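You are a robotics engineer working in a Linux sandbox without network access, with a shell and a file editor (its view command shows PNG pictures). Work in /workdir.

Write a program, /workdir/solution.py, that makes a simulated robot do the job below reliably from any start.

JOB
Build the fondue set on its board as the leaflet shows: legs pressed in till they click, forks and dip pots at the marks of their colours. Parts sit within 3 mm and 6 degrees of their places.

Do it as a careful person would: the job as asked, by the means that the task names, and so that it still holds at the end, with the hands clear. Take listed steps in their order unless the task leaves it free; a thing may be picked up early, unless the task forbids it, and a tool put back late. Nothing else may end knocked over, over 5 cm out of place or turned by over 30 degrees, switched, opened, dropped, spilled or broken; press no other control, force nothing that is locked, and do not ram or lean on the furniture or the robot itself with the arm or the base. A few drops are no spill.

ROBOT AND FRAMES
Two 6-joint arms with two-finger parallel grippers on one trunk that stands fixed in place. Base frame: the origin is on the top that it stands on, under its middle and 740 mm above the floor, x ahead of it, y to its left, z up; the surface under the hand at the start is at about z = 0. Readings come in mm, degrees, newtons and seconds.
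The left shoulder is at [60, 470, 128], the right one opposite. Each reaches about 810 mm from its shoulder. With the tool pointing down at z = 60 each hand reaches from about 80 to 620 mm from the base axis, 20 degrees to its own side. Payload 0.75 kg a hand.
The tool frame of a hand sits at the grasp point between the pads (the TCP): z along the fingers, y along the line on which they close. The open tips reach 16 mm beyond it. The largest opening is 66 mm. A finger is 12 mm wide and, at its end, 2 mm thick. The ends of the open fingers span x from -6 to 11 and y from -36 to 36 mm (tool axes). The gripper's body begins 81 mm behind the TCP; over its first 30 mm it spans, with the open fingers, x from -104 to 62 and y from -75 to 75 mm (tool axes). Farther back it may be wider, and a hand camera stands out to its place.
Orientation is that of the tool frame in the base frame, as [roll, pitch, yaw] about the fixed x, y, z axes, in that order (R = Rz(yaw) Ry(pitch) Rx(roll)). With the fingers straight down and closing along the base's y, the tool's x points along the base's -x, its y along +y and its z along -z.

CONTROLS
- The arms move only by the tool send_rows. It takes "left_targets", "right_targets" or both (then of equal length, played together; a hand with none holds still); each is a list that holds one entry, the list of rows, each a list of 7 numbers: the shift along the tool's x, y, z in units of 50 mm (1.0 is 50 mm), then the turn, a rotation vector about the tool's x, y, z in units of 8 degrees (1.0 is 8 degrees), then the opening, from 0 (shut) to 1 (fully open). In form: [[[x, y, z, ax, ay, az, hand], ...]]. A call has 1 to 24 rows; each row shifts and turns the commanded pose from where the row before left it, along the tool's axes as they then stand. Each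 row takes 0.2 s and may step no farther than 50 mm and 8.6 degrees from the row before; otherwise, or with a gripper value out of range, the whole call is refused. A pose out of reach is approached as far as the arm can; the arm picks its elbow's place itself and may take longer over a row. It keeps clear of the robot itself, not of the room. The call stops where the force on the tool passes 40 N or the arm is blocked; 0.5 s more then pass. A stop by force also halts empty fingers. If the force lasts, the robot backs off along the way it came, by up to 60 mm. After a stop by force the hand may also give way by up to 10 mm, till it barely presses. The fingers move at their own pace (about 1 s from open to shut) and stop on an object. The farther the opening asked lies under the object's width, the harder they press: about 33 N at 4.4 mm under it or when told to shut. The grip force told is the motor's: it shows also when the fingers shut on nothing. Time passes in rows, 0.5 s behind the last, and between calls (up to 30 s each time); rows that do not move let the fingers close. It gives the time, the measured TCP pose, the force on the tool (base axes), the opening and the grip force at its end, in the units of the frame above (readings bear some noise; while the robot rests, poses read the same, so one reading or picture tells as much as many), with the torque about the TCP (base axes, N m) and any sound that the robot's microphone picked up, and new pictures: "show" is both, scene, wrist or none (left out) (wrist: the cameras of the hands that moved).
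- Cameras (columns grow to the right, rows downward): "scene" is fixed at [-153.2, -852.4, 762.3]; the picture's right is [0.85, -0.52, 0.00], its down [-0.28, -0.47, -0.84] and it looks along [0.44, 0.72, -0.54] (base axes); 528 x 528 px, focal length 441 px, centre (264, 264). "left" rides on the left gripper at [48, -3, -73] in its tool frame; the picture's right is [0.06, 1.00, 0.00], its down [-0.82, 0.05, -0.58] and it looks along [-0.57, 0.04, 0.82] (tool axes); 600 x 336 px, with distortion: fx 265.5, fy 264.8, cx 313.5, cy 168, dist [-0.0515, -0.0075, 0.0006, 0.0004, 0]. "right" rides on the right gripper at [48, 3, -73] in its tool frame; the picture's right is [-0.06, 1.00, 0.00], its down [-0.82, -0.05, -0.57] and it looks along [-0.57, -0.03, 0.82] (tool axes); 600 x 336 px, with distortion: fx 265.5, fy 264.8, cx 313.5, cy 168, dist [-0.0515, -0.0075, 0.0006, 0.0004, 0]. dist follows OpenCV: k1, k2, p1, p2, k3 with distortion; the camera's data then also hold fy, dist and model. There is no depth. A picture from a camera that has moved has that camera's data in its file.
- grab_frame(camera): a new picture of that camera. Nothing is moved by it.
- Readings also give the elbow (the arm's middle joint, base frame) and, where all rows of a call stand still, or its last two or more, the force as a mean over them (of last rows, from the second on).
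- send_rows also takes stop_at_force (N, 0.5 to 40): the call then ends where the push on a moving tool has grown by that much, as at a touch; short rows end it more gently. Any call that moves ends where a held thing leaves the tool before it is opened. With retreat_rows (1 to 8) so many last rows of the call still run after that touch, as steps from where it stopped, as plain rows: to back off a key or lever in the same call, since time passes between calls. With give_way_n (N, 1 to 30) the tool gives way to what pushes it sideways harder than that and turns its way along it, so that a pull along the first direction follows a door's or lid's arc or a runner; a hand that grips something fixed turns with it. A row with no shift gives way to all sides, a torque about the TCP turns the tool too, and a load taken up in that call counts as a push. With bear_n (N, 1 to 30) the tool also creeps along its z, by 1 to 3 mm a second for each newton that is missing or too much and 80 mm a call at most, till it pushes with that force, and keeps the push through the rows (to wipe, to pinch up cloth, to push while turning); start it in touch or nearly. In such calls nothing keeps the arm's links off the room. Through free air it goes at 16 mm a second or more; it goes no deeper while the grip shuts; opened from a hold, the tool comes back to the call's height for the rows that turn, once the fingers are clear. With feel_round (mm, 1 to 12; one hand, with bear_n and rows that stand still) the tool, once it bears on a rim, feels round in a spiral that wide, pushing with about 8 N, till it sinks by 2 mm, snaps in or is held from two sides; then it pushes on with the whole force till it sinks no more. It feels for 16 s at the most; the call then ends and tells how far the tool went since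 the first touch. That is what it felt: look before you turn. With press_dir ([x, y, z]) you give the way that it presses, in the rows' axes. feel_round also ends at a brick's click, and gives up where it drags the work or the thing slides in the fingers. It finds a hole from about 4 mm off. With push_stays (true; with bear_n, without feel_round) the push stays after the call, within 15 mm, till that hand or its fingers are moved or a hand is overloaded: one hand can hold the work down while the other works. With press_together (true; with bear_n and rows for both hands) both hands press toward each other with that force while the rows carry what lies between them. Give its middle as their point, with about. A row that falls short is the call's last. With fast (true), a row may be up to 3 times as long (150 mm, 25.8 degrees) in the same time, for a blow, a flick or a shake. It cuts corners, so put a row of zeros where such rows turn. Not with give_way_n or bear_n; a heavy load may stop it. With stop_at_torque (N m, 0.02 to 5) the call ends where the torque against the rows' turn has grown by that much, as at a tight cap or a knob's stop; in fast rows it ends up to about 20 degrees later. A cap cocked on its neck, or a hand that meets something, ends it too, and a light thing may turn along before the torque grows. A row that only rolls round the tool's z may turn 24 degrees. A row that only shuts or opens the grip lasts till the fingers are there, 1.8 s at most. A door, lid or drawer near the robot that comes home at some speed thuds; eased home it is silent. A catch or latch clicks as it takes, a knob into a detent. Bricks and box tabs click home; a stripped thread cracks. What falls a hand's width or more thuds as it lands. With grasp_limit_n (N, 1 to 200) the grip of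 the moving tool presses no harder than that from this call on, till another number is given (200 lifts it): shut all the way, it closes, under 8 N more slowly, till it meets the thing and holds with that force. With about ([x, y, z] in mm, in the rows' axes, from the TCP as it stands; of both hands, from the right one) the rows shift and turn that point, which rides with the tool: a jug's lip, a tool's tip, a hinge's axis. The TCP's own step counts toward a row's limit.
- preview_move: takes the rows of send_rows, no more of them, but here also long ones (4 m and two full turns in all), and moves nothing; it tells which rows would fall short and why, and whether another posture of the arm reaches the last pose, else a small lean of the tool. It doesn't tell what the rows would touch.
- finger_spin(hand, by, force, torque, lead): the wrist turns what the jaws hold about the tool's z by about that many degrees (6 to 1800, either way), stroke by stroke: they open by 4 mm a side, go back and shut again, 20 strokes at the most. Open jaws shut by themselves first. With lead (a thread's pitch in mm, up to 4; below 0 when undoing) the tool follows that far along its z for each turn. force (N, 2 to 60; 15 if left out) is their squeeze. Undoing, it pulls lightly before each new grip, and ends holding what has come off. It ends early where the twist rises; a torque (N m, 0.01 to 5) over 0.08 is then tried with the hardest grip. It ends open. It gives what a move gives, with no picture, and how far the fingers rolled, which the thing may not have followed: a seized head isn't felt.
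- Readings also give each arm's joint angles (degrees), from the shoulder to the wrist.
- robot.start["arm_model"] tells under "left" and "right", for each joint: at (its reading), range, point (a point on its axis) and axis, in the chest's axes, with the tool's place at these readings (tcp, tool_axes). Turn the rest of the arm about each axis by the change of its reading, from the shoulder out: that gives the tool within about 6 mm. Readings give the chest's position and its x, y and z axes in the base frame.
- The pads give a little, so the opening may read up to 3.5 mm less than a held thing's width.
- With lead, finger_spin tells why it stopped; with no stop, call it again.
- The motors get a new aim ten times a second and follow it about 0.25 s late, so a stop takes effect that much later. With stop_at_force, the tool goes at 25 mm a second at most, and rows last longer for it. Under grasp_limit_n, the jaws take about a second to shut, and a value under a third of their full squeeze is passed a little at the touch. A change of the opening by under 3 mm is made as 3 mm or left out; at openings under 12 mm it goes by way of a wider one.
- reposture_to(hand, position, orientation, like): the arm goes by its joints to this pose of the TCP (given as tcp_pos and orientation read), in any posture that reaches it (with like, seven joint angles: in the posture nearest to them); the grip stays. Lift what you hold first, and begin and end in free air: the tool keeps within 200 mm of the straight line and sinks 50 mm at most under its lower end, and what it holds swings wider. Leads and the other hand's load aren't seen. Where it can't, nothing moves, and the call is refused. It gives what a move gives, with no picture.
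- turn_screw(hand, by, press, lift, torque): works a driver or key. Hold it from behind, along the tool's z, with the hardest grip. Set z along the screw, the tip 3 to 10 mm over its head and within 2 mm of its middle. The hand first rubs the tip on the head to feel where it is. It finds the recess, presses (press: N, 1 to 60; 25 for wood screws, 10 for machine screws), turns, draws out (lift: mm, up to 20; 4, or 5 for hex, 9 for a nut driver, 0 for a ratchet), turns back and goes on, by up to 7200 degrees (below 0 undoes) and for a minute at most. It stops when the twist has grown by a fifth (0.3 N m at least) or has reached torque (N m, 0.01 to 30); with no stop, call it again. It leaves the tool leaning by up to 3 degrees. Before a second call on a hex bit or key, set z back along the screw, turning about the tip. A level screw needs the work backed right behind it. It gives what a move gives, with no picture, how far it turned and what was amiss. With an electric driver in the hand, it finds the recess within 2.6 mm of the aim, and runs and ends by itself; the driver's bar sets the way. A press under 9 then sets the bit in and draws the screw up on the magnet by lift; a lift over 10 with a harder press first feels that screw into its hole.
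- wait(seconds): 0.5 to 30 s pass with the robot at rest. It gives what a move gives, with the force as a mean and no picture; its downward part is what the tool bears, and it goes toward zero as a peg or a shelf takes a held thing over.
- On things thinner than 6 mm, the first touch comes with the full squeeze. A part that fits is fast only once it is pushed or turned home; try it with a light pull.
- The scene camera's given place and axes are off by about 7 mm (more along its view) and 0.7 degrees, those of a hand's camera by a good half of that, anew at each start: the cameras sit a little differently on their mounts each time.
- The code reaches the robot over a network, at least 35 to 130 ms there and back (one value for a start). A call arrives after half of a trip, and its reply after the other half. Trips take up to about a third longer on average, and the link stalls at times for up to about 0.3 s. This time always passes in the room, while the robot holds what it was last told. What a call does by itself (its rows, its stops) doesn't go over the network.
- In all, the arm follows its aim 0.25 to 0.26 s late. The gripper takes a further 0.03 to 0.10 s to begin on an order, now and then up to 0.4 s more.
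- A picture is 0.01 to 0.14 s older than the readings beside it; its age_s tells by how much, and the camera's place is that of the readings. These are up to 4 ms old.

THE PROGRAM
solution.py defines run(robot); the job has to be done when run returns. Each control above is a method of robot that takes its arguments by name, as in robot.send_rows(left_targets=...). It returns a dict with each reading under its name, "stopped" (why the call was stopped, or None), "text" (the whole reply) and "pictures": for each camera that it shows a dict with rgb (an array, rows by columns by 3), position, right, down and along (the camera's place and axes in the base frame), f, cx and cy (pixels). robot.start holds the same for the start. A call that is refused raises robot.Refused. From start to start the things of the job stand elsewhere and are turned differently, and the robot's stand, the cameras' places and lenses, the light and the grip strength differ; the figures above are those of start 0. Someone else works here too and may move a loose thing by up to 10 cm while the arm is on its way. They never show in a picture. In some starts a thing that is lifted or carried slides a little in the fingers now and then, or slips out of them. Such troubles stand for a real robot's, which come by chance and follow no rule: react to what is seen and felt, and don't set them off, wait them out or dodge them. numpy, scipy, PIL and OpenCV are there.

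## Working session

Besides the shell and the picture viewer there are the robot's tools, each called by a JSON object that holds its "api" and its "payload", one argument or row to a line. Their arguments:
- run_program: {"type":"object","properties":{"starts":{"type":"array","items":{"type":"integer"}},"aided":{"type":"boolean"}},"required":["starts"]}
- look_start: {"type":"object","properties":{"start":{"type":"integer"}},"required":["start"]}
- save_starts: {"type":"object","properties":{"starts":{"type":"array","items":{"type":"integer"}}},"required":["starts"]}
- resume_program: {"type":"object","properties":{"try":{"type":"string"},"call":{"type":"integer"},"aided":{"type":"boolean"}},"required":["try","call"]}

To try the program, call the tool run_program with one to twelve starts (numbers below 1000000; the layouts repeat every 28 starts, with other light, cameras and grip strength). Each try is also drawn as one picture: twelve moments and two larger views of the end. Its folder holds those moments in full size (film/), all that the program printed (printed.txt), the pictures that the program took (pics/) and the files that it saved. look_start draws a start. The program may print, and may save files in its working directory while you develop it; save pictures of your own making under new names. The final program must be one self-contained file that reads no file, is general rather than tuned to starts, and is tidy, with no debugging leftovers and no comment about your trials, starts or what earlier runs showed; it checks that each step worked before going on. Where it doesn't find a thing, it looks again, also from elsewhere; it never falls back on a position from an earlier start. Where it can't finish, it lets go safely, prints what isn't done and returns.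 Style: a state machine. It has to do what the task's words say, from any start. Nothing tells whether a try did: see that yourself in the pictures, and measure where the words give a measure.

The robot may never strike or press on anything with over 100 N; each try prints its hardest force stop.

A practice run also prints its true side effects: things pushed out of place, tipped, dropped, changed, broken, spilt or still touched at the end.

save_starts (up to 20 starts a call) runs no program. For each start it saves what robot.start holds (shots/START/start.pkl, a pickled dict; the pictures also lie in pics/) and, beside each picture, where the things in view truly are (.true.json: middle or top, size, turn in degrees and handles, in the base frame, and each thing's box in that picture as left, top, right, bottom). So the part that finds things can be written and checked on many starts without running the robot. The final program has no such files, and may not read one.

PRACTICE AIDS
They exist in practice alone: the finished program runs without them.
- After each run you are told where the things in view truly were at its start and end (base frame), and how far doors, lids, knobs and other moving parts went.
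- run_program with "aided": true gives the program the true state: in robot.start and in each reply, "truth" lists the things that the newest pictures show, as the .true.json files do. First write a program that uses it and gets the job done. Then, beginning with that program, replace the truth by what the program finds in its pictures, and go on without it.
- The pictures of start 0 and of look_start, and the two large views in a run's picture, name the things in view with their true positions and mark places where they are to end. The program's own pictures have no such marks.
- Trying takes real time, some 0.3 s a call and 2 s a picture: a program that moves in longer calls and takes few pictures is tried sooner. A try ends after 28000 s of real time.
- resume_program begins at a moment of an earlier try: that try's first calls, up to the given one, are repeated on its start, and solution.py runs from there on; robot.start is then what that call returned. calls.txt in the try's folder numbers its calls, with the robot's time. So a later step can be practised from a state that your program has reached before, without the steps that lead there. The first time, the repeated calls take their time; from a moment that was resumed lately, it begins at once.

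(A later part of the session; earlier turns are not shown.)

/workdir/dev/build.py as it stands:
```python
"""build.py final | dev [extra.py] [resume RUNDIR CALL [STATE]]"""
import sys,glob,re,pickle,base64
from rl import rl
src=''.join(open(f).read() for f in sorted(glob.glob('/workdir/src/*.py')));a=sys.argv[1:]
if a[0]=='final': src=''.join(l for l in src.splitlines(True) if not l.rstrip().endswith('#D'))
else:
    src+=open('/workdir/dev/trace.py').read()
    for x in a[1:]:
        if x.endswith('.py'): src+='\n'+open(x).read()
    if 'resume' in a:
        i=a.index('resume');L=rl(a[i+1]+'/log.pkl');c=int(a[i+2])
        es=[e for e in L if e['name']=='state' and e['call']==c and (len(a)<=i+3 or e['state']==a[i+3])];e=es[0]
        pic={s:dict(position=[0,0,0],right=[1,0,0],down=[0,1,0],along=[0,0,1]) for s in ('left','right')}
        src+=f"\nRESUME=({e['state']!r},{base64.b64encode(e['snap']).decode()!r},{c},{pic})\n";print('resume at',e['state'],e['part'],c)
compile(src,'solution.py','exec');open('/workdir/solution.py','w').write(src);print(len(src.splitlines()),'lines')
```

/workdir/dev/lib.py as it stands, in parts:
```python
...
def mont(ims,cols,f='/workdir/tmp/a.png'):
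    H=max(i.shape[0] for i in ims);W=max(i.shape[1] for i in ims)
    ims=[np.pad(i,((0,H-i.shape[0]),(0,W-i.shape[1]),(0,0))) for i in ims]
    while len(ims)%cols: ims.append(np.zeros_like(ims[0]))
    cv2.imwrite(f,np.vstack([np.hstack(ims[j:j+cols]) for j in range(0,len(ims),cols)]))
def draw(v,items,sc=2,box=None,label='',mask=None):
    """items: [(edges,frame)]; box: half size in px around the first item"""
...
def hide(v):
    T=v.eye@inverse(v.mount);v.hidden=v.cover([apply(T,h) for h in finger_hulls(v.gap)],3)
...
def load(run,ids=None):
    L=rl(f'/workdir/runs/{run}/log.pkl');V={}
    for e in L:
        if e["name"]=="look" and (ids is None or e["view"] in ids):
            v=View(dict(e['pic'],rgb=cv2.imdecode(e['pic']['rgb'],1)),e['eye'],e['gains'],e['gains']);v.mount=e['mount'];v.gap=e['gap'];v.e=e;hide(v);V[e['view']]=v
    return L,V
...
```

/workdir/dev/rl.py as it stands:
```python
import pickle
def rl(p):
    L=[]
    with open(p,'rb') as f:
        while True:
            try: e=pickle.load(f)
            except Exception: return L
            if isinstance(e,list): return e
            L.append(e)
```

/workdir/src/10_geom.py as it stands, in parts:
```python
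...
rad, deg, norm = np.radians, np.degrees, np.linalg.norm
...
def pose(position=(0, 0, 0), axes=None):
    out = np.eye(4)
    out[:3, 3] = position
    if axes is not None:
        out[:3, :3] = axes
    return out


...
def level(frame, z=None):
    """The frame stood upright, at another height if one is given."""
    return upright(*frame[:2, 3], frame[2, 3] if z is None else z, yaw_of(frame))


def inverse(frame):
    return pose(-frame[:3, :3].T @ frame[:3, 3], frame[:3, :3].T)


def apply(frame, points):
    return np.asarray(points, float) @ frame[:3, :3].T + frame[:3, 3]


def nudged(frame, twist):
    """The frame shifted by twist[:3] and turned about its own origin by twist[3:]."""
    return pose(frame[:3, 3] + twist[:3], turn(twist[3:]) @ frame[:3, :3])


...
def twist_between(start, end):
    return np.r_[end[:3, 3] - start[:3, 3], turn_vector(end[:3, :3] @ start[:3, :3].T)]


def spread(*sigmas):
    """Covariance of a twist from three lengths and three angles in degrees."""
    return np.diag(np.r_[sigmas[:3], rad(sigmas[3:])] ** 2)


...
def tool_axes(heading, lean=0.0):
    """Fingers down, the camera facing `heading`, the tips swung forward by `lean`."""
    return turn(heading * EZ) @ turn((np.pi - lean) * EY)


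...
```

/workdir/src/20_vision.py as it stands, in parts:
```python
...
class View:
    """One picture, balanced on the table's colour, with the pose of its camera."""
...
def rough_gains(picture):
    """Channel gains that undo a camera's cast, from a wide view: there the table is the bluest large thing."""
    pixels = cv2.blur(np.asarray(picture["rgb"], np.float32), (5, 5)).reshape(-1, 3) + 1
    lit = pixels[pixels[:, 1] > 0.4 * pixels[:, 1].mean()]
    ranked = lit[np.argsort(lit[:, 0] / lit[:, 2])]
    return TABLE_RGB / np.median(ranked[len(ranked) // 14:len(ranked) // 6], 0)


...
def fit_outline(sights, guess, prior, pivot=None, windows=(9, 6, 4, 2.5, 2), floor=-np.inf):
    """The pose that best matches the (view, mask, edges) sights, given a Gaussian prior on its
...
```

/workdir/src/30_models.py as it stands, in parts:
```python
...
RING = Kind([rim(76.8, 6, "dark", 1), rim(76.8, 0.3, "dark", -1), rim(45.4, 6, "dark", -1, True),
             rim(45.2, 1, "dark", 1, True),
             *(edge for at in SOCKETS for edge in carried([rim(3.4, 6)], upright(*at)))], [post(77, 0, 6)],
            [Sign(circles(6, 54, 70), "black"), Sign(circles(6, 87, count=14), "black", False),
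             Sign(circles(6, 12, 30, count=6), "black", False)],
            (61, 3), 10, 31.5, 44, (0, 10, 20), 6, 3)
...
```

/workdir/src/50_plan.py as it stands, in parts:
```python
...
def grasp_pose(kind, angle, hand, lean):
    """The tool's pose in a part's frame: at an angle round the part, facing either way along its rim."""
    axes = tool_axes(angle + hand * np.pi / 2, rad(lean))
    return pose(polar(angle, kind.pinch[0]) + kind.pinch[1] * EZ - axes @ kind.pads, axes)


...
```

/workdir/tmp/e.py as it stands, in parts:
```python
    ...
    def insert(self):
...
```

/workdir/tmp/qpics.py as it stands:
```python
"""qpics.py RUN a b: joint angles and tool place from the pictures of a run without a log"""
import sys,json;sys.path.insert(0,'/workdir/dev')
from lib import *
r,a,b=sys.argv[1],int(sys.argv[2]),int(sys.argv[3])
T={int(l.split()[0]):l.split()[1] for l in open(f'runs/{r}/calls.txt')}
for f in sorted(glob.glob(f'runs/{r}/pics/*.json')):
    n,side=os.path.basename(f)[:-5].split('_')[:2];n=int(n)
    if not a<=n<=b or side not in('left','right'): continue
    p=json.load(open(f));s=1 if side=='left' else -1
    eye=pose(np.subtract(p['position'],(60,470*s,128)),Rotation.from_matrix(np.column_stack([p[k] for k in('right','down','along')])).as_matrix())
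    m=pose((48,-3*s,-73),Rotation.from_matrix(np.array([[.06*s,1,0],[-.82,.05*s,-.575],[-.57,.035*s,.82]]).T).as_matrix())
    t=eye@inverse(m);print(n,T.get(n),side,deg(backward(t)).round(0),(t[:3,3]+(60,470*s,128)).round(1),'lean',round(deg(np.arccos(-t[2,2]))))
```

```bash
cd /workdir && export OMP_NUM_THREADS=1 OPENBLAS_NUM_THREADS=1; python3 tmp/qpics.py 040_start239 255 420 | cut -c1-110
```

```text
257 449.5 left [  -4.  -24.  139.   30.   75. -114.] [245.6 554.2 125.2] lean 30
260 453.5 left [  -1.  -22.  141.   31.   70. -114.] [245.4 565.6 108. ] lean 30
262 456.2 left [   4.  -18.  145.   34.   61. -114.] [242.5 584.   78. ] lean 30
264 459.0 left [   4.  -18.  145.   35.   61. -115.] [242.1 584.1  76.8] lean 30
266 466.7 left [   5.  -23.  142.   32.   68. -109.] [240.9 583.3 108.8] lean 30
269 468.8 left [ -65.    4.  113.   31.   72. -111.] [287.9 216.1 112.3] lean 30
271 473.5 left [ -64.    5.  115.   32.   69. -112.] [290.3 217.1  97.8] lean 30
273 475.2 left [ -64.    5.  114.   31.   70. -113.] [291.4 217.2  99.6] lean 30
276 477.5 left [ -64.    5.  115.   32.   69. -112.] [289.8 216.9  99.1] lean 30
278 485.6 left [ -64.    5.  115.   32.   69. -113.] [289.6 217.   99.8] lean 30
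280 488.4 left [ -64.    7.  116.   33.   66. -115.] [290.8 217.3  80.5] lean 30
283 491.0 left [ -69.    3.  111.   30.   76. -113.] [267.2 202.5 128.6] lean 30
287 497.1 left [-48.  -8. 112.  -0.  68.  -7.] [282.4 221.5 162.2] lean 8
289 499.9 left [-48.  -6. 115.  -0.  65.  -8.] [283.7 219.  141.8] lean 7
301 516.7 left [-48.  -8. 112.  -0.  69.  -7.] [281.8 220.9 164.1] lean 7
306 525.3 left [ -2. -21. 140.  -1.  64. -93.] [260.6 461.7  86.5] lean 3
309 528.2 left [ -1. -19. 142.  -1.  59. -92.] [260.2 463.1  66.1] lean 3
312 533.4 left [ -1. -13. 146.  -1.  50. -92.] [261.  464.   31.7] lean 3
314 536.6 left [ -1. -13. 146.  -1.  50. -92.] [260.7 463.9  31.4] lean 3
316 539.1 left [ -1. -18. 143.  -1.  58. -92.] [259.1 463.5  58.1] lean 3
319 542.4 left [-41.  11.  94.  -1.  77. -15.] [354.2 206.8 132.8] lean 3
321 545.3 left [-40.  11.  96.  -4.  76. -14.] [353.8 208.4 126. ] lean 5
323 548.1 left [-40.  11.  98.  -4.  73. -14.] [354.2 208.1 115.2] lean 4
326 553.7 left [-42.  11.  95.   1.  76. -18.] [355.3 208.5 124.5] lean 3
328 556.7 left [-41.  11.  96.  -1.  76. -16.] [352.4 207.3 126. ] lean 3
330 559.6 left [-41.  11.  96.  -0.  76. -17.] [354.  209.1 126.1] lean 2
332 562.2 left [-41.  10.  96.  -1.  75. -16.] [352.7 207.8 126. ] lean 2
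334 565.4 left [-41.  11.  96.  -1.  75. -16.] [353.3 207.1 125.6] lean 2
336 568.2 left [-41.  11.  96.  -1.  75. -17.] [352.6 207.7 125. ] lean 3
338 571.1 left [-41.  11.  97.  -1.  74. -17.] [353.2 207.2 116. ] lean 2
340 574.0 left [-42.  11.  95.   1.  77. -20.] [354.  209.9 125.4] lean 4
342 576.8 left [-41.  10.  97.  -1.  75. -18.] [351.  208.4 125.5] lean 2
344 579.6 left [-41.  10.  96.  -0.  76. -19.] [352.9 209.8 126.7] lean 2
347 582.6 left [-41.  11.  96.  -1.  75. -18.] [351.4 207.  125.9] lean 3
349 585.0 left [-41.  10.  97.  -0.  75. -19.] [352.5 211.  125.7] lean 2
351 587.4 left [-41.  10.  96.  -1.  75. -18.] [352.1 207.9 126.3] lean 2
353 592.5 left [-41.  10.  97.  -0.  75. -19.] [353.2 210.2 125.6] lean 2
355 597.7 left [-41.  11.  98.  -1.  73. -18.] [352.9 208.5 114.1] lean 2
357 599.4 left [-42.  11.  95.   1.  76. -16.] [355.2 207.3 124.9] lean 3
359 608.6 left [-41.  11.  97.  -1.  73. -15.] [354.6 205.3 114.5] lean 2
361 616.0 left [-43.  12.  95.   3.  77. -20.] [353.9 206.6 125.1] lean 4
363 624.0 left [-41.  10.  97.  -2.  75. -16.] [351.9 206.3 125.3] lean 2
365 632.3 left [-41.  10.  96.  -1.  75. -17.] [353.5 208.3 126.9] lean 2
368 644.5 left [-41.  11.  96.  -2.  75. -16.] [352.9 205.4 125.8] lean 2
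370 649.2 left [-41.  10.  97.  -1.  75. -17.] [354.2 208.  125.1] lean 2
372 652.1 left [-41.  10.  97.  -2.  75. -17.] [350.9 207.  125.9] lean 3
374 655.1 left [-41.  11.  96.  -1.  75. -16.] [354.7 207.2 125.9] lean 2
376 658.0 left [-41.  11.  98.  -2.  73. -17.] [354.2 206.6 114.2] lean 2
378 665.0 left [-43.  11.  95.   3.  76. -20.] [355.7 208.7 125.7] lean 4
380 667.9 left [-41.  10.  97.  -2.  74. -16.] [353.2 208.9 123.9] lean 2
382 670.8 left [-41.  10.  97.  -1.  75. -16.] [355.4 210.6 124.9] lean 2
384 673.8 left [-41.  10.  97.  -1.  74. -16.] [354.8 210.3 125.4] lean 2
386 676.4 left [-41.  10.  97.  -1.  75. -16.] [353.4 208.1 126.7] lean 2
388 679.9 left [-41.  10.  97.  -1.  74. -16.] [355.4 210.4 125.4] lean 2
391 686.1 left [-41.  10.  97.  -1.  75. -16.] [354.6 208.  126.1] lean 2
393 690.8 left [-41.  11.  98.  -1.  72. -16.] [355.1 209.9 114.5] lean 1
395 696.0 left [-42.   8.  97.   1.  75. -18.] [354.  211.3 138.3] lean 1
401 705.1 left [-33. -13.  93.  -1. 101.  -6.] [295.5 311.9 284.7] lean 2
404 714.9 left [-30.  17.  57.  -1. 109. 162.] [425.8 253.5 281. ] lean 3
409 729.5 left [ -37.   16.   59.   -1.  108. -160.] [394.  214.4 280. ] lean 3
412 735.8 left [ 18. -21. 119. -32.  86.  94.] [317.6 442.5 215.6] lean 32
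416 745.0 left [-75. -20.  96.  -1. 106.  -3.] [120.4 238.4 301.3] lean 3
418 748.8 left [-40. -10.  87.  -1. 105.  -3.] [278.4 279.3 301. ] lean 3
420 753.5 left [ -5. -10.  87.  -1. 105.  -3.] [351.7 441.1 301.3] lean 2
```

```bash
cd /workdir && python3 - <<'E'
import cv2,numpy as np
ims=[]
for n in (309,312,314,316,319,321,323,338,355,376,393,404):
    im=cv2.imread(f'runs/040_start239/pics/{n}_left.png')[::-1,::-1].copy();im=np.clip(255*(im/255.)**.7,0,255).astype(np.uint8);im=cv2.resize(im,(500,280),interpolation=cv2.INTER_AREA);cv2.putText(im,str(n),(4,16),0,.55,(0,255,255),1);ims.append(im)
cv2.imwrite('tmp/a.png',np.vstack([np.hstack(ims[i:i+3]) for i in range(0,12,3)]))
E
sed -n 136,200p src/30_models.py; sed -n 232,264p src/30_models.py
```

```text
@dataclass(eq=False)
class Kind:
    """What a part looks like and how it is handled. Its frame stands upright under its middle."""
    edges: list
    solids: list
    signs: list
    pinch: tuple        # radius and height of the point between the pads
    depth: float        # how far that point lies beyond the TCP
    width: float        # what the fingers close on
    opening: float      # the gap with which they come and go
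    leans: tuple        # degrees, the best first
    sink: float         # how deep it enters its seat
    turns: int = 24     # its symmetry
    play: float = 0.5   # how well it is lined up before it is lowered
    shows_from: float = 8   # the height at which its edges begin
    hangs: float = 0    # how deep it hangs in a hole of the bridge, if it can't stand by itself
    shoulder: float = 0     # how high above its foot it grows wider, if that goes into the seat too
    off_mark: list = None   # surer edges for use away from the mark of its own colour
    stem: tuple = ()        # more edges, which show when it is seen from the side in the air

    @property
    def pads(self):
        """The point between the pads, in the tool's frame."""
        return np.array([PAD_X, 0, self.depth])

    @property
    def entries(self):
        """The heights above the seat at which it has to be lined up."""
        return [self.sink] + [self.sink - self.shoulder] * bool(self.shoulder)


HANDLE = pose((0, 0, 32.5), turn(rad(82) * EY))

BURNER = Kind([rim(19.95, 35.1, "dark", 1), rim(19.9, 34.1, "dark", -1), rim(29.6, 35.1), rim(29.7, 1.5, side=-1)],
              [post(30, 0, 35)],
              [Sign(circles(35, 25), "cream"), Sign(circles(33, 6, 13, count=6), "black"),
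               Sign(circles(35, 38), "cream", False), Sign(circles(35, 40), "black", False)],
              (0, 24), 8, 60, 66, (5, 15, 25, -5, -15), 11)
SNUFFER = Kind([rim(26.78, 9, "brass", 1), rim(26.76, 7.6, "brass", -1), rim(7.25, 23.1, "dark", 1),
                flanks(6.5, 14, 7.4, 22, "dark")], [post(27, 0, 10), post(8, 10, 24)],
               [Sign(circles(9, 20), "brass"), Sign(circles(22, 2, count=3), "black"),
                Sign(circles(9, 34), "brass", False)],
               (0, 19), 9.5, 14.4, 34, (5, 15, 25, -5), 8)
LEG = Kind([flanks(6.3, 21, 6.3, 72, "dark"), rim(7.6, 11, "dark", -1), rim(7.8, 81, "dark", 1),
            rim(7.8, 81, "bright", -1), flanks(2.9, 84, 1.6, 87)],
           [post(8, 11, 81), post(3.5, 0, 87)], [Sign(np.linspace(18 * EZ, 76 * EZ, 8), "black")],
           (0, 62), 6, 12.6, 32, (10, 20, 0, 30, 36), 11, shows_from=11, hangs=11)
# A leg slides through the fingers before it clicks, so it is pressed on its collar, astride its pin.
LEG_PIN = replace(LEG, pinch=(0, 83), depth=14, width=5.6, opening=9, leans=(10, 20, 30), sink=0, hangs=0)
RING = Kind([rim(76.8, 6, "dark", 1), rim(76.8, 0.3, "dark", -1), rim(45.4, 6, "dark", -1, True),
             rim(45.2, 1, "dark", 1, True),
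             *(edge for at in SOCKETS for edge in carried([rim(3.4, 6)], upright(*at)))], [post(77, 0, 6)],
            [Sign(circles(6, 54, 70), "black"), Sign(circles(6, 87, count=14), "black", False),
             Sign(circles(6, 12, 30, count=6), "black", False)],
            (61, 3), 10, 31.5, 44, (0, 10, 20), 6, 3)
LYING_RING = replace(RING, depth=16.5)      # off its rest, only the fingers' tips get beside it
POT = Kind([rim(59.7, 62.6, "red", hollow=True), rim(64.25, 63.1, side=1), rim(63.25, 15.8, side=-1),
            *carried([flanks(8.1, 80, 9.6, 116, "red")], HANDLE)],
           [post(65, 0, 63), *carried([post(11, 62, 124)], HANDLE)],
           [Sign(circles(62, 62.3, count=16), "red"), Sign(circles(62, 25, 50), "cream"),
            Sign(circles(62, 90), "red", False)],
           (61.5, 45), 2, 5, 28, (0, 10, 20), 8, 1)
POT_MIDDLE = (29, 0, 32)    # of its body and handle together
HANDLE_SIGNS = [Sign(apply(HANDLE, np.linspace(85 * EZ, 118 * EZ, 6)), "red"),
    stored: np.ndarray = None   # its place in the rack
    frame: np.ndarray = None
    handled: bool = False
    placed: bool = False
    clicked: bool = False
    moves: int = 0
    failures: int = 0

    @property
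    def in_rack(self):
        return self.stored is not None and not self.handled

    @property
    def solids(self):
        return [] if self.frame is None else carried(self.kind.solids, self.frame)

    def sits_at(self, frame, tolerance):
        """Whether the part, found at this frame, is in its seat."""
        miss = apply(frame - self.seat, self.kind.pinch[1] * EZ)
        if self.kind is POT and (abs(yaw_of(frame)) > rad(4)
                                 or norm(apply(frame - self.seat, POT_MIDDLE)[:2]) > tolerance + 0.2):
            return False
        return norm(miss[:2]) < tolerance and abs(miss[2]) < 3.5 and tilt_of(frame) < rad(4)

    def settle(self, frame):
        """Notes where the part has come to rest. A leg in its socket is done only once it has clicked."""
        is_leg = self.kind in (LEG, LEG_PIN)
        self.placed = self.clicked or self.sits_at(frame, 4 if is_leg else min(2.1 + 0.3 * self.failures, 2.8))
        self.frame = self.seat if self.placed else frame
        if is_leg:
            self.kind, self.placed = LEG_PIN if self.placed else LEG, self.clicked
```

View /workdir/tmp/a.png

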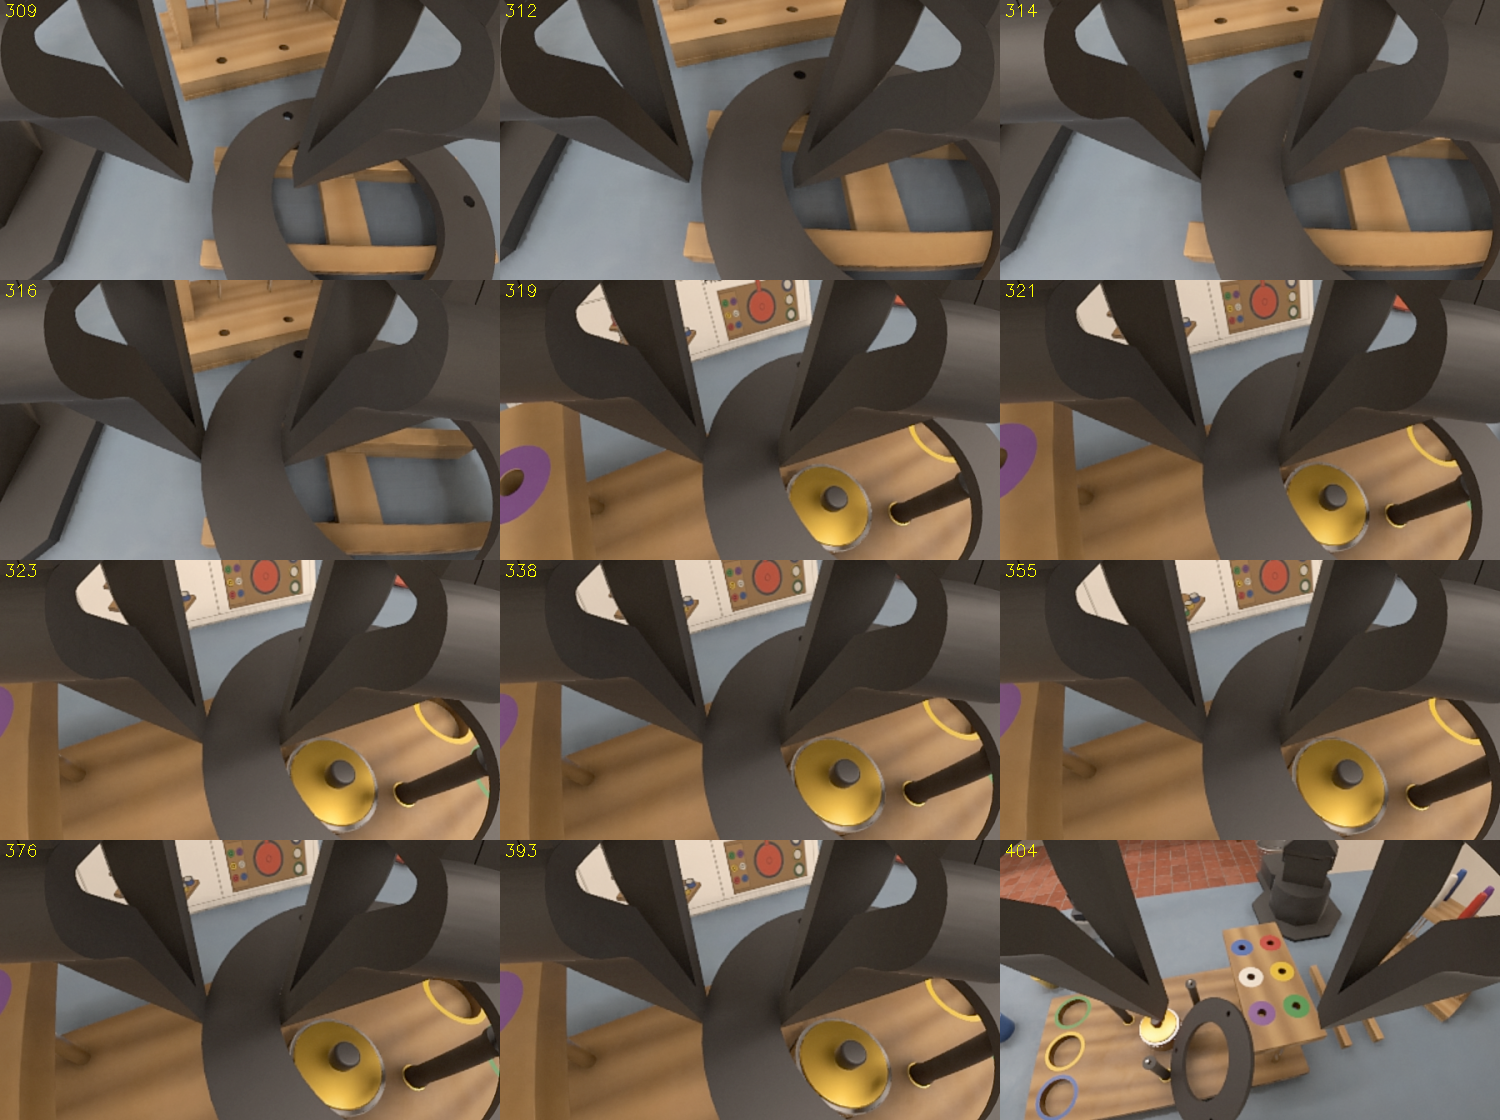

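```bash
cd /workdir && export OMP_NUM_THREADS=1 OPENBLAS_NUM_THREADS=1 && cat src/50_plan.py | sed -n 1,140p; grep -n "def swung" -A5 src/10_geom.py; grep -n "def spread" -A5 src/10_geom.py
```

```text
# ---------------------------------------------------------------- planning

HEADINGS = rad(np.arange(0, 360, 15))
STANDOFF, HOVER = 55.0, 22.0
WANTED_ROOM = np.array([6.0, 14.0, 30.0, 12.0])     # round the tips, the fingers, the body and links, the load

# Ways out of a path's end: so far back along the fingers, up, towards the shoulder, and leaning by so many degrees.
RANDOM = np.random.default_rng(0)
PLAIN_LIFTS = [(back, rise, pull, 0) for rise, pull in ((30, 0), (70, 0), (120, 0), (120, 70), (180, 40), (180, 120))
               for back in (0, 40)]
LIFTS = np.vstack([PLAIN_LIFTS, RANDOM.uniform((0, 0, -80, -8), (70, 260, 200, 30), (70, 4))])
LIFT_PAIRS = [*((k, k) for k in range(len(PLAIN_LIFTS))), *product(range(len(PLAIN_LIFTS)), repeat=2),
              *RANDOM.integers(len(LIFTS), size=(3000, 2))]


def room_around(arm, angles, gap, solids, load=None):
    """For each set of joint angles, the room that the tips, the fingers, the body and the load have."""
    tools = np.array([arm.tool_at(q) for q in angles])
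    fingers = np.vstack(finger_points(gap))
    groups = [fingers[fingers[:, 2] > 5], fingers[fingers[:, 2] <= 5], GRIPPER_BODY] + [load] * (load is not None)
    groups = [points @ tools[:, :3, :3].transpose(0, 2, 1) + tools[:, None, :3, 3] for points in groups]
    elbows = apply(arm.base, [turn(q[0] * EZ) @ turn(q[1] * EY) @ UPPER_ARM for q in angles])
    wrists = tools[:, :3, 3] - HAND * tools[:, :3, 2]
    links = [np.linspace(elbows, wrists, 12, axis=1), np.linspace(elbows, (elbows + arm.base[:3, 3]) / 2, 6, axis=1)]
    groups[2] = np.concatenate([groups[2], *(link - 32 * EZ for link in links)], 1)
    room = np.column_stack([clearance(points, solids) for points in groups])
    room[:, 1] = np.minimum(room[:, 1], [room_at_foot(q) for q in angles])
    return room


def room_at_foot(q):
    """How much nearer the hand may come to its arm's foot before the robot holds it back."""
    x, y, z = apply(forward(q)[0], [(3, -39, -43), (3, 0, -43), (3, 39, -43), (-98, 0, -25)]).T
    return (norm([x, y, np.maximum(z + 68, 0)], axis=0) - (140, 140, 140, 76)).min()


def reaches(q):
    return within_limits(q) and q[2] > rad(26) and wrist_radius(q) > 70


def pose_costs(arm, tools, gap, solids):
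    """How awkward and how tight each tool pose is; infinite where it can't be taken."""
    angles = np.array([arm.joints_for(tool) for tool in tools])
    costs, good = np.full(len(tools), np.inf), np.array([reaches(q) for q in angles])
    if good.any():
        room = room_around(arm, angles[good], gap, solids) / WANTED_ROOM[:3]
        q = deg(angles[good])
        awkward = ((np.maximum(abs(q[:, 0]) - 105, 0) / 12) ** 2 + (np.maximum(50 - q[:, 2], 0) / 13) ** 2
                   + (q[:, 3] / 70) ** 2 + (q[:, 5] / 170) ** 4)
        costs[good] = np.where(room.min(1) > 0.2, awkward + 6 * (np.maximum(1 - room, 0) ** 2).sum(1), np.inf)
    return costs


def grasp_pose(kind, angle, hand, lean):
    """The tool's pose in a part's frame: at an angle round the part, facing either way along its rim."""
    axes = tool_axes(angle + hand * np.pi / 2, rad(lean))
    return pose(polar(angle, kind.pinch[0]) + kind.pinch[1] * EZ - axes @ kind.pads, axes)


def grasp_styles(kind):
    return list(product((1, -1) if kind.pinch[0] else (1,), kind.leans))


def backed_off(tool, distance=STANDOFF):
    return tool @ pose(-distance * EZ)


def handling_costs(arm, kind, grips, frames, solids):
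    """The cost of coming to, holding and raising a part, for pairs of its frames and tool poses in them."""
    tools = [frame @ grip for frame, grip in zip(frames, grips)]
    costs = pose_costs(arm, tools, kind.opening, solids)
    for change in (backed_off, lambda tool: shifted(tool, (kind.sink + HOVER) * EZ)):
        good = np.flatnonzero(np.isfinite(costs))
        if len(good):
            costs[good] += 0.4 * pose_costs(arm, [change(tools[k]) for k in good], kind.opening, solids)
    if kind.hangs:
        sight_lines = [np.linspace(apply(frame, (kind.shows_from + 3) * EZ), (tool @ arm.mount)[:3, 3], 21)[4:16]
                       for frame, tool in zip(frames, tools)]
        costs += 2 * np.maximum(1 - clearance(np.array(sight_lines), solids) / 8, 0)
    return costs


def grasp_costs(arm, kind, frame, solids):
    """Costs by style and angle for a part at this frame. A handle keeps the fingers away."""
    grips = [grasp_pose(kind, angle, *style) for style in grasp_styles(kind) for angle in HEADINGS]
    return handling_costs(arm, kind, grips, [frame] * len(grips), solids).reshape(-1, len(HEADINGS))


def style_costs(kind):
    costs = np.array([[0.4 * kind.leans.index(lean)] * len(HEADINGS) for _, lean in grasp_styles(kind)])
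    if kind is POT:
        costs[:, abs(wrap(HEADINGS)) < rad(35)] = np.inf
    return costs


def best_transfer(kind, picks, places, turns):
    """The least cost, style, angle and turn (in steps of HEADINGS) to take a part and set it down."""
    table = np.array([style_costs(kind) + picks + np.roll(places, -steps, 1) for steps in turns])
    which, style, angle = np.unravel_index(table.argmin(), table.shape)
    return table.min(), style, angle, turns[which]


@dataclass
class Transfer:
    arm: Arm
    grasp: np.ndarray       # the tool's pose in the part's frame
    origin: np.ndarray
    goal: np.ndarray
    final: bool
    entered: int = 0        # how many of the part's entries are in the goal
    jams: int = 0


def resting_places(part, solids):
    """Where one arm can leave a part for the other: in the bridge's holes if it can't stand by itself."""
    if part.kind.hangs:
        return [upright(*at, BRIDGE_TOP - part.kind.hangs) for at in FORK_MARKS.values()
                if all(solid.distance((*at, BRIDGE_TOP + 20)) > 10 for solid in solids)]
    spots = [(x, y, 0) for x in range(-240, 200, 40) for y in range(-440, 441, 40)]
    spots += [(x, y, BOARD_TOP) for x in (-34, 34) for y in (-125, -155) if part.kind in (POT, LID)]
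    spots += [(x, 155, BRIDGE_TOP) for x in (-50, 0, 50) if part.kind in (BURNER, SNUFFER)]
    return [upright(*spot) for spot in spots if stands_free(part.kind.solids[:1], upright(*spot), solids)]


def stands_free(shape, frame, solids):
    points = apply(frame, np.vstack([solid.surface() for solid in shape]))
    others = [solid for solid in solids if solid.top > frame[2, 3] + 1]
    return all(solid.distance(np.vstack([points, frame[:3, 3]]).T).min() > 16 for solid in others)


def plan_transfer(arms, part, solids):
    """The next move of a part: to its seat, or else to a place from which the other arm gets it there."""
    kind, count = part.kind, len(HEADINGS)
    seat_turns = range(0, count, count // kind.turns)
    variety = RANDOM.uniform(0, part.failures, style_costs(kind).shape)
    picks = {arm: grasp_costs(arm, kind, part.frame, solids) + variety for arm in arms}
    seats = {arm: grasp_costs(arm, kind, part.seat, solids) for arm in arms}
    options = [(best_transfer(kind, picks[arm], seats[arm], seat_turns), arm, part.seat, True) for arm in arms]
67:def swung(frame, pivot, vector):
68-    return pose(pivot, turn(vector)) @ pose(-pivot) @ frame
69-
70-
71-def twist_between(start, end):
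72-    return np.r_[end[:3, 3] - start[:3, 3], turn_vector(end[:3, :3] @ start[:3, :3].T)]
75:def spread(*sigmas):
76-    """Covariance of a twist from three lengths and three angles in degrees."""
77-    return np.diag(np.r_[sigmas[:3], rad(sigmas[3:])] ** 2)
78-
79-
80-def wrap(angle):
```

```bash
cd /workdir && export OMP_NUM_THREADS=1 OPENBLAS_NUM_THREADS=1 && cat > tmp/ringh.py <<'E'
import sys,json;sys.path.insert(0,'/workdir/dev')
from lib import *
def views(r,ns,side='left',gap=29):
    s=1 if side=='left' else -1
    m=pose((48,-3*s,-73),Rotation.from_matrix(np.array([[.06*s,1,0],[-.82,.05*s,-.575],[-.57,.035*s,.82]]).T).as_matrix())
    g0=rough_gains(dict(rgb=cv2.imread(f'runs/{r}/pics/000_{side}.png')[...,::-1]));g=g0
    T=pose((0,0,200),tool_axes(0,0))
    for n in ns:
        p=json.load(open(f'runs/{r}/pics/{n:03d}_{side}.json'));p['rgb']=cv2.imread(f'runs/{r}/pics/{n:03d}_{side}.png')[...,::-1]
        v=View(dict(p,dist=np.array(p['dist'])),T@m,g0,g);g=v.gains;v.mount=m;v.gap=gap;hide(v);v.n=n;yield v
if __name__=='__main__':
    T=pose((0,0,200),tool_axes(0,0));pin=apply(T,RING.pads)
    V=list(views('040_start239',(314,316,319,321,323,326,328,336,338,340,355,376,393,395)))
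    best=max((fit_outline([(V[0],V[0].hidden,RING.edges)],T@inverse(grasp_pose(RING,rad(a),h,0)),spread(3,3,3,2,2,4),pin) for a in range(0,120,5) for h in(1,-1)),key=lambda f:f.score)
    ims=[]
    for v in V:
        fs=[fit_outline([(v,v.hidden,RING.edges)],nudged(pose(pin),np.r_[dx,0,dz,rad(rx),rad(ry),0])@pose(-pin)@best.frame,spread(3,.5,3,3,3,2),pin,(6,4,2.5,2)) for dx in(-4,0,4) for dz in(0,-4) for rx in(-5,0,5) for ry in(-5,0,5)]
        f=max(fs,key=lambda f:f.score);tw=twist_between(pose(pin),f.frame@inverse(best.frame)@pose(pin))
        print(v.n,tw[:3],deg(tw[3:]),f.matched,f.shown,round(f.score),'sd',np.sqrt(np.diag(f.covariance))*np.r_[1,1,1,57,57,57])
        if v.n in(316,319,323,393): ims.append(draw(v,[(RING.edges,f.frame)],1.25,label=v.n))
    print('ring centre from pinch',best.frame[:3,3]-pin,'tool x',T[:3,0]);mont(ims,2)
E
python3 tmp/ringh.py
```

```text
314 [-0.36 -0.05  0.15] [ 0.13 -0.04  0.21] 43 119 41 sd [0.46 0.12 0.29 0.26 0.24 0.28]
316 [-3.91 -0.91  3.49] [0.75 0.54 1.42] 61 109 59 sd [1.63 0.14 0.21 0.15 0.18 1.5 ]
319 [-2.7  -0.71 -2.85] [ 3.8   0.91 -0.78] 60 121 58 sd [1.75 0.13 0.22 0.16 0.25 1.6 ]
321 [-2.66 -0.74 -2.81] [ 3.84  0.94 -0.83] 57 121 56 sd [1.76 0.13 0.22 0.16 0.24 1.59]
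323 [-1.95 -0.94 -1.52] [-0.64  0.54 -1.82] 65 106 61 sd [0.42 0.08 0.22 0.17 0.24 0.26]
326 [-2.21 -0.99 -1.61] [ 0.44  1.21 -1.06] 62 115 61 sd [0.47 0.09 0.22 0.16 0.27 0.3 ]
328 [-3.11 -0.89 -1.89] [ 0.32  0.67 -0.57] 67 116 63 sd [0.55 0.1  0.22 0.16 0.23 0.41]
336 [-2.92 -0.92 -1.82] [ 0.43  0.76 -0.71] 66 116 64 sd [0.41 0.09 0.21 0.15 0.24 0.24]
338 [-4.88 -0.9  -1.28] [-1.53  0.91  1.08] 59 108 57 sd [1.63 0.15 0.23 0.17 0.27 1.47]
340 [-2.57 -0.95 -1.76] [ 0.27  0.94 -0.91] 63 113 60 sd [0.45 0.09 0.24 0.17 0.26 0.26]
355 [-5.44 -0.86 -1.33] [-1.27  1.3   2.06] 60 112 57 sd [0.57 0.09 0.23 0.17 0.25 0.42]
376 [-4.75 -0.79 -0.8 ] [-3.23  1.4   0.63] 53 89 51 sd [1.71 0.16 0.22 0.17 0.24 1.56]
393 [-5.58 -0.88 -0.9 ] [-1.44  3.5   2.2 ] 56 113 56 sd [0.52 0.09 0.24 0.18 0.25 0.37]
395 [-2.98 -0.9  -1.73] [ 0.32  2.79 -0.67] 63 116 62 sd [0.41 0.08 0.22 0.17 0.2  0.27]
ring centre from pinch [ -1.51 -62.26  -3.44] tool x [-1.  0. -0.]
```

View /workdir/tmp/a.png

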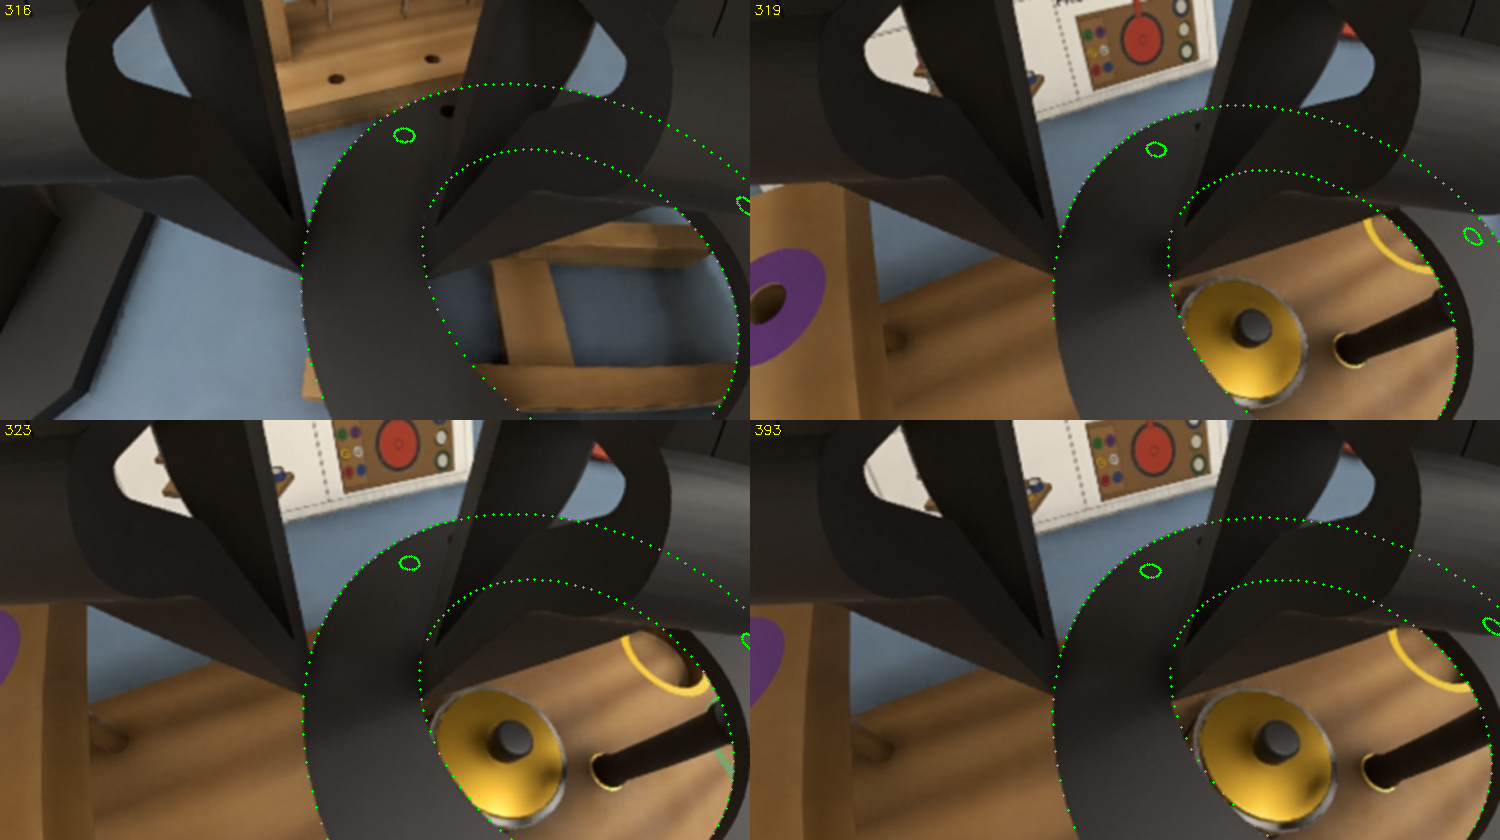

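```bash
cd /workdir && export OMP_NUM_THREADS=1 OPENBLAS_NUM_THREADS=1; cat > tmp/acc.py <<'E'
import sys;sys.path.insert(0,'/workdir/dev')
from lib import *
import collections
D=collections.defaultdict(list)
for r in sorted(glob.glob('runs/037_*')+glob.glob('runs/027_*')+glob.glob('runs/031_*')+glob.glob('runs/024_*')):
    L=rl(r+'/log.pkl');al=lo=None;n=0
    for e in L:
        if e['name']=='state' and e['state']=='CARRY': n=0
        if e['name']=='aligned': al=e;n+=1
        if e['name']=='lowered': lo=e
        if e['name']=='verify' and e['part'] in('burner','snuffer','pot','lid','trivet ring') and lo is not None:
            A=level(lo['tool'])[:3,:3]
            D[e['part']].append(np.r_[(al['miss']@A)[:2],(lo['miss']@A),(e['miss'][:3]@A)[:2],e['miss'][5],n,norm(e['miss'][:2])])
print('aligned xy | lowered xyz | verify xy yaw | n aligns | verify dist')
for k,v in D.items():
    v=np.array(v);print(k,len(v));print('  mean',v.mean(0));print('  sd  ',v.std(0),'max',v[:,-2:].max(0))
E
python3 tmp/acc.py; python3 dev/build.py dev
```

```text
aligned xy | lowered xyz | verify xy yaw | n aligns | verify dist
burner 32
  mean [ 0.14  0.23 -0.07 -0.01  0.23  0.3  -0.02  0.11  4.06  0.99]
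  sd   [0.5  0.59 0.52 0.85 0.77 0.64 0.87 1.35 2.19 0.51] max [7.   2.03]
snuffer 37
  mean [-0.05  0.07 -0.26  0.02  0.42 -0.23  0.36 -0.17  2.59  1.02]
  sd   [0.37 0.3  0.66 0.64 0.63 0.71 0.95 0.53 1.51 0.74] max [7.   3.01]
trivet ring 27
  mean [-0.01  0.03  0.06  0.05  0.11  0.41  0.06  0.13  3.81  0.62]
  sd   [0.63 0.51 0.42 0.37 0.77 0.37 0.43 1.22 2.11 0.33] max [9.   1.46]
pot 41
  mean [ 0.11 -0.07 -0.13  0.    0.84  0.27 -0.01  0.1   4.68  0.99]
  sd   [0.74 0.79 0.65 0.82 0.93 0.69 0.83 1.18 2.93 0.52] max [19.    2.45]
lid 40
  mean [-0.05  0.07 -0.12  0.04  0.58  0.04 -0.03 -0.06  3.17  0.87]
  sd   [0.47 0.58 0.68 0.52 0.89 0.82 0.55 1.1  1.94 0.46] max [7.   2.29]
1959 lines
```

{"api": "run_program", "payload": {
  "starts": [239],
  "aided": true
}}

```text
start 239: the program ran to its end; ended at 1172 s after 695 calls; force stops 0; side effects: none; picture: runs/041_start239/film.png
truly, at the start (base frame, mm): red fondue fork middle [287.0, 646.0, 106.0], turned -70.0 degrees; yellow fondue fork middle [320.0, 700.0, 106.0], turned -70.0 degrees; green fondue fork middle [334.0, 663.0, 106.0], turned -70.0 degrees; blue fondue fork middle [226.0, 666.0, 106.0], turned -70.0 degrees; white fondue fork middle [240.0, 629.0, 106.0], turned -70.0 degrees; purple fondue fork middle [273.0, 683.0, 106.0], turned -70.0 degrees; trivet ring middle [323.0, 458.0, 21.0], turned -93.0 degrees; spirit burner middle [492.0, 292.0, 18.0], turned -111.0 degrees; brass snuffer middle [493.0, 602.0, 12.0], turned -161.0 degrees; fondue pot middle [205.0, -318.0, 32.0], turned -178.0 degrees; fondue pot lid middle [583.0, -261.0, 20.0], turned -178.0 degrees; green dip pot middle [366.0, -187.0, 19.0], turned -55.0 degrees; yellow dip pot middle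 [153.0, -73.0, 19.0], turned -180.0 degrees; blue dip pot middle [252.0, -151.0, 19.0], turned 38.0 degrees; burner stand leg middle [246.0, 584.0, 53.0], turned -70.0 degrees; burner stand leg middle [302.0, 604.0, 53.0], turned -70.0 degrees
truly, at the end (base frame, mm): red fondue fork middle [270.0, 325.0, 109.0], turned 150.0 degrees; yellow fondue fork middle [320.0, 324.0, 109.0], turned 152.0 degrees; green fondue fork middle [370.0, 325.0, 109.0], turned 120.0 degrees; blue fondue fork middle [270.0, 286.0, 109.0], turned -148.0 degrees; white fondue fork middle [320.0, 284.0, 109.0], turned 150.0 degrees; purple fondue fork middle [371.0, 284.0, 109.0], turned -23.0 degrees; trivet ring middle [321.0, 150.0, 96.0], turned 150.0 degrees; spirit burner middle [320.0, 149.0, 29.0], turned -17.0 degrees; fondue pot middle [350.0, 151.0, 124.0], turned -89.0 degrees; fondue pot lid middle [321.0, 149.0, 168.0], turned -71.0 degrees; green dip pot middle [253.0, -4.0, 30.0], turned -84.0 degrees; yellow dip pot middle [320.0, -5.0, 30.0], turned 150.0 degrees; blue dip pot middle [388.0, -5.0, 30.0], turned 35.0 degrees; burner stand leg middle [287.0, 93.0, 56.0], turned 118.0 degrees; fork drying rack middle [286.0, 648.0, 64.0], turned -70.0 degrees; ring rest middle [323.0, 458.0, 9.0], turned -93.0 degrees
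Stopped in LIFT: stopped in row 8 (left hand): the held thing left the tool; the commanded pose is now the measured one
Trouble with the burner: stopped.
```

```bash
cd /workdir && cp tmp/final_v3.py solution.py; awk '/===== APPROACH trivet/{p=1} /===== APPROACH pot/{p=0} p' runs/041_start239/trace.txt | grep -v " fit part\|path short\|retake" | sed 's/view=[0-9]*//; s/ drift.*//' | cut -c1-230 | tr -s ' ' | head -60; cat dev/build.py | head -40
```

```text
277 488 ===== APPROACH trivet ring cpu 38
281 499 l follow [-55.45 312.46 86. ] dq [ 0.2 -0.07 0.05 0.04 0.37 0.49] way +++--- F [ 1. -0.9 5.7]
281 499 ===== GRASP trivet ring cpu 38
282 499 l correct v98 m0 s0.00 [0. 0. 0. 0. 0. 0.]
283 501 l follow [-56.85 314.57 66.84] dq [ 0.01 0.32 -0. -0.08 0.03 0.32] way +++--+ F [ 0.6 -1.6 5.9]
284 501 l correct v99 m0 s0.00 [0. 0. 0. 0. 0. 0.]
285 503 l follow [-56.03 315.62 30.32] dq [-0.33 -0.6 0.24 -0.01 0.2 -0.08] way .++--+ F [1.5 1.3 6.3]
285 503 l graspmiss miss=[-1.28 -1.27 1.32]
286 506 l follow [-56.92 314.9 32.67] dq [-0.09 0.22 0.06 -0.06 -0.1 -0.18] way -++.-. F [1.1 1.3 6.3]
286 506 l graspmiss miss=[-0.52 -0.47 -1.03]
287 506 l correct v100 m0 s0.00 [0. 0. 0. 0. 0. 0.]
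287 506 l gripping miss=[-1.57 0.53 -0.68] close=[-0.2 0.32 0.35] good=True
289 507 l correct v101 m0 s0.00 [0. 0. 0. 0. 0. 0.]
289 507 l held change=[ 0.04 -0.13 -0.22 -0.04 -0.05 0.01] slid=[ 0.04 -0.13 -0.22 -0.04 -0.05 0.01] scores=[46.42 46.42 0.61 0.61] took=False at=[ 2.73 309.36 18.21] 
289 507 ===== LIFT trivet ring cpu 39
290 510 l follow [-58.97 314.13 58.13] dq [ 0.44 -0.57 0.04 0.06 -0.09 0.55] way .--.++ F [ 0.8 1.9 -11.9]
291 510 l correct v102 m0 s0.00 [0. 0. 0. 0. 0. 0.]
291 510 l held change=[ 0.02 -0.03 -0.05 0.04 -0.01 0.02] slid=[ 0.2 -0.05 -0.02 0.05 -0.29 0.03] scores=[59.11 62.3 0.8 0.83] took=False at=[ 1.03 309.05 43.93] 
291 510 ===== CARRY trivet ring cpu 39
293 518 l follow [ 32.79 50.39 131.03] dq [ 0.16 -0.73 0.18 -0.01 -0.21 0.12] way -++--+ F [ 1.1 -1.8 1.9]
294 518 l correct v103 m42 s0.89 [-0.2 -0.57 0.23 -0.09 0.06 -0.1 ]
294 518 l held change=[ 0.07 -0.01 0. -0.01 -0.01 0.06] slid=[ 0.28 0.04 0.09 0.19 -0.49 0.11] scores=[62.92 69.32 0.83 0.92] took=False at=[ -1.41 -0.99 117.53] 
294 518 ===== ALIGN trivet ring cpu 40
295 520 l follow [ 33.35 50.54 118.77] dq [ 0.06 -0.36 0.01 0.07 0.15 -0.33] way +++.-. F [ 1.5 -1.8 3.2]
296 520 l correct v104 m18 s0.86 [-0.02 -0.13 -0.06 -0.04 0.03 0.14]
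296 520 l held change=[-0. -0.01 -0. -0.01 -0.01 -0. ] slid=[ 0.24 0.04 0.07 0.14 -0.45 0.06] scores=[59.4 63.88 0.8 0.87] took=False at=[ -0.28 -0.66 105. ] 
296 520 l aligned miss=[-0.28 -0.66 11.5 ]
297 524 l follow [ 33.06 52.16 119.54] dq [-0.01 0.06 -0.43 -0.07 0.4 0.61] way .++.-- F [ 1.6 -1.8 2.7]
298 524 l correct v105 m20 s0.87 [ 0.22 0.1 0.13 -0. -0.03 0.05]
298 524 l held change=[ 0.03 0.01 0.01 -0.01 -0. 0.03] slid=[ 0.17 0.04 0.12 0.22 -0.47 0.04] scores=[59.8 63.82 0.8 0.86] took=False at=[ 0.05 0.56 105.76] 
298 524 l aligned miss=[ 0.05 0.56 12.26]
298 524 ===== LOWER trivet ring cpu 40
299 526 l follow [ 34.04 51.05 107.13] dq [ 0.02 -0.2 0.27 -0.09 -0.19 0.13] way .++.-+ F [1. 0.8 3.2]
300 526 l correct v106 m9 s1.00 [-0.04 -0.16 -0.12 -0. -0. -0.06]
300 526 l held change=[-0.03 0.01 -0.03 0.02 -0.01 -0.03] slid=[ 0.03 -0. 0.01 0.07 -0.24 -0.08] scores=[58.79 60.9 0.79 0.82] took=False at=[ 0.65 -0.14 92.98] 
300 526 l lowered miss=[ 0.65 -0.14 -0.52]
300 526 ===== RELEASE trivet ring cpu 41
302 531 l follow [ 34.15 51.38 165.87] dq [-0.07 0.35 0.31 0.01 -0.31 -0.2 ] way .--.+. F [ 0.4 1. -6.8]
302 531 ===== VERIFY trivet ring cpu 41
303 531 l correct v107 m219 s0.99 [ 0.29 0.4 -0.32 0.09 0.03 -0.11]
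303 531 verify part=trivet ring miss=[ 0.37 0.47 -0.64 0.1 -0.06 -1.74] heard=[]
303 531 ===== CHOOSE trivet ring cpu 41
303 531 ===== PLAN pot cpu 41
303 531 r plan part=pot cost=6.00 style=(-1, 0) angle=225 steps=21 goal=[ -34. -155. 22.] final=False
"""build.py final | dev [extra.py] [resume RUNDIR CALL [STATE]]"""
import sys,glob,re,pickle,base64
from rl import rl
src=''.join(open(f).read() for f in sorted(glob.glob('/workdir/src/*.py')));a=sys.argv[1:]
if a[0]=='final': src=''.join(l for l in src.splitlines(True) if not l.rstrip().endswith('#D'))
else:
    src+=open('/workdir/dev/trace.py').read()
    for x in a[1:]:
        if x.endswith('.py'): src+='\n'+open(x).read()
    if 'resume' in a:
        i=a.index('resume');L=rl(a[i+1]+'/log.pkl');c=int(a[i+2])
        es=[e for e in L if e['name']=='state' and e['call']==c and (len(a)<=i+3 or e['state']==a[i+3])];e=es[0]
        pic={s:dict(position=[0,0,0],right=[1,0,0],down=[0,1,0],along=[0,0,1]) for s in ('left','right')}
        src+=f"\nRESUME=({e['state']!r},{base64.b64encode(e['snap']).decode()!r},{c},{pic})\n";print('resume at',e['state'],e['part'],c)
compile(src,'solution.py','exec');open('/workdir/solution.py','w').write(src);print(len(src.splitlines()),'lines')
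```

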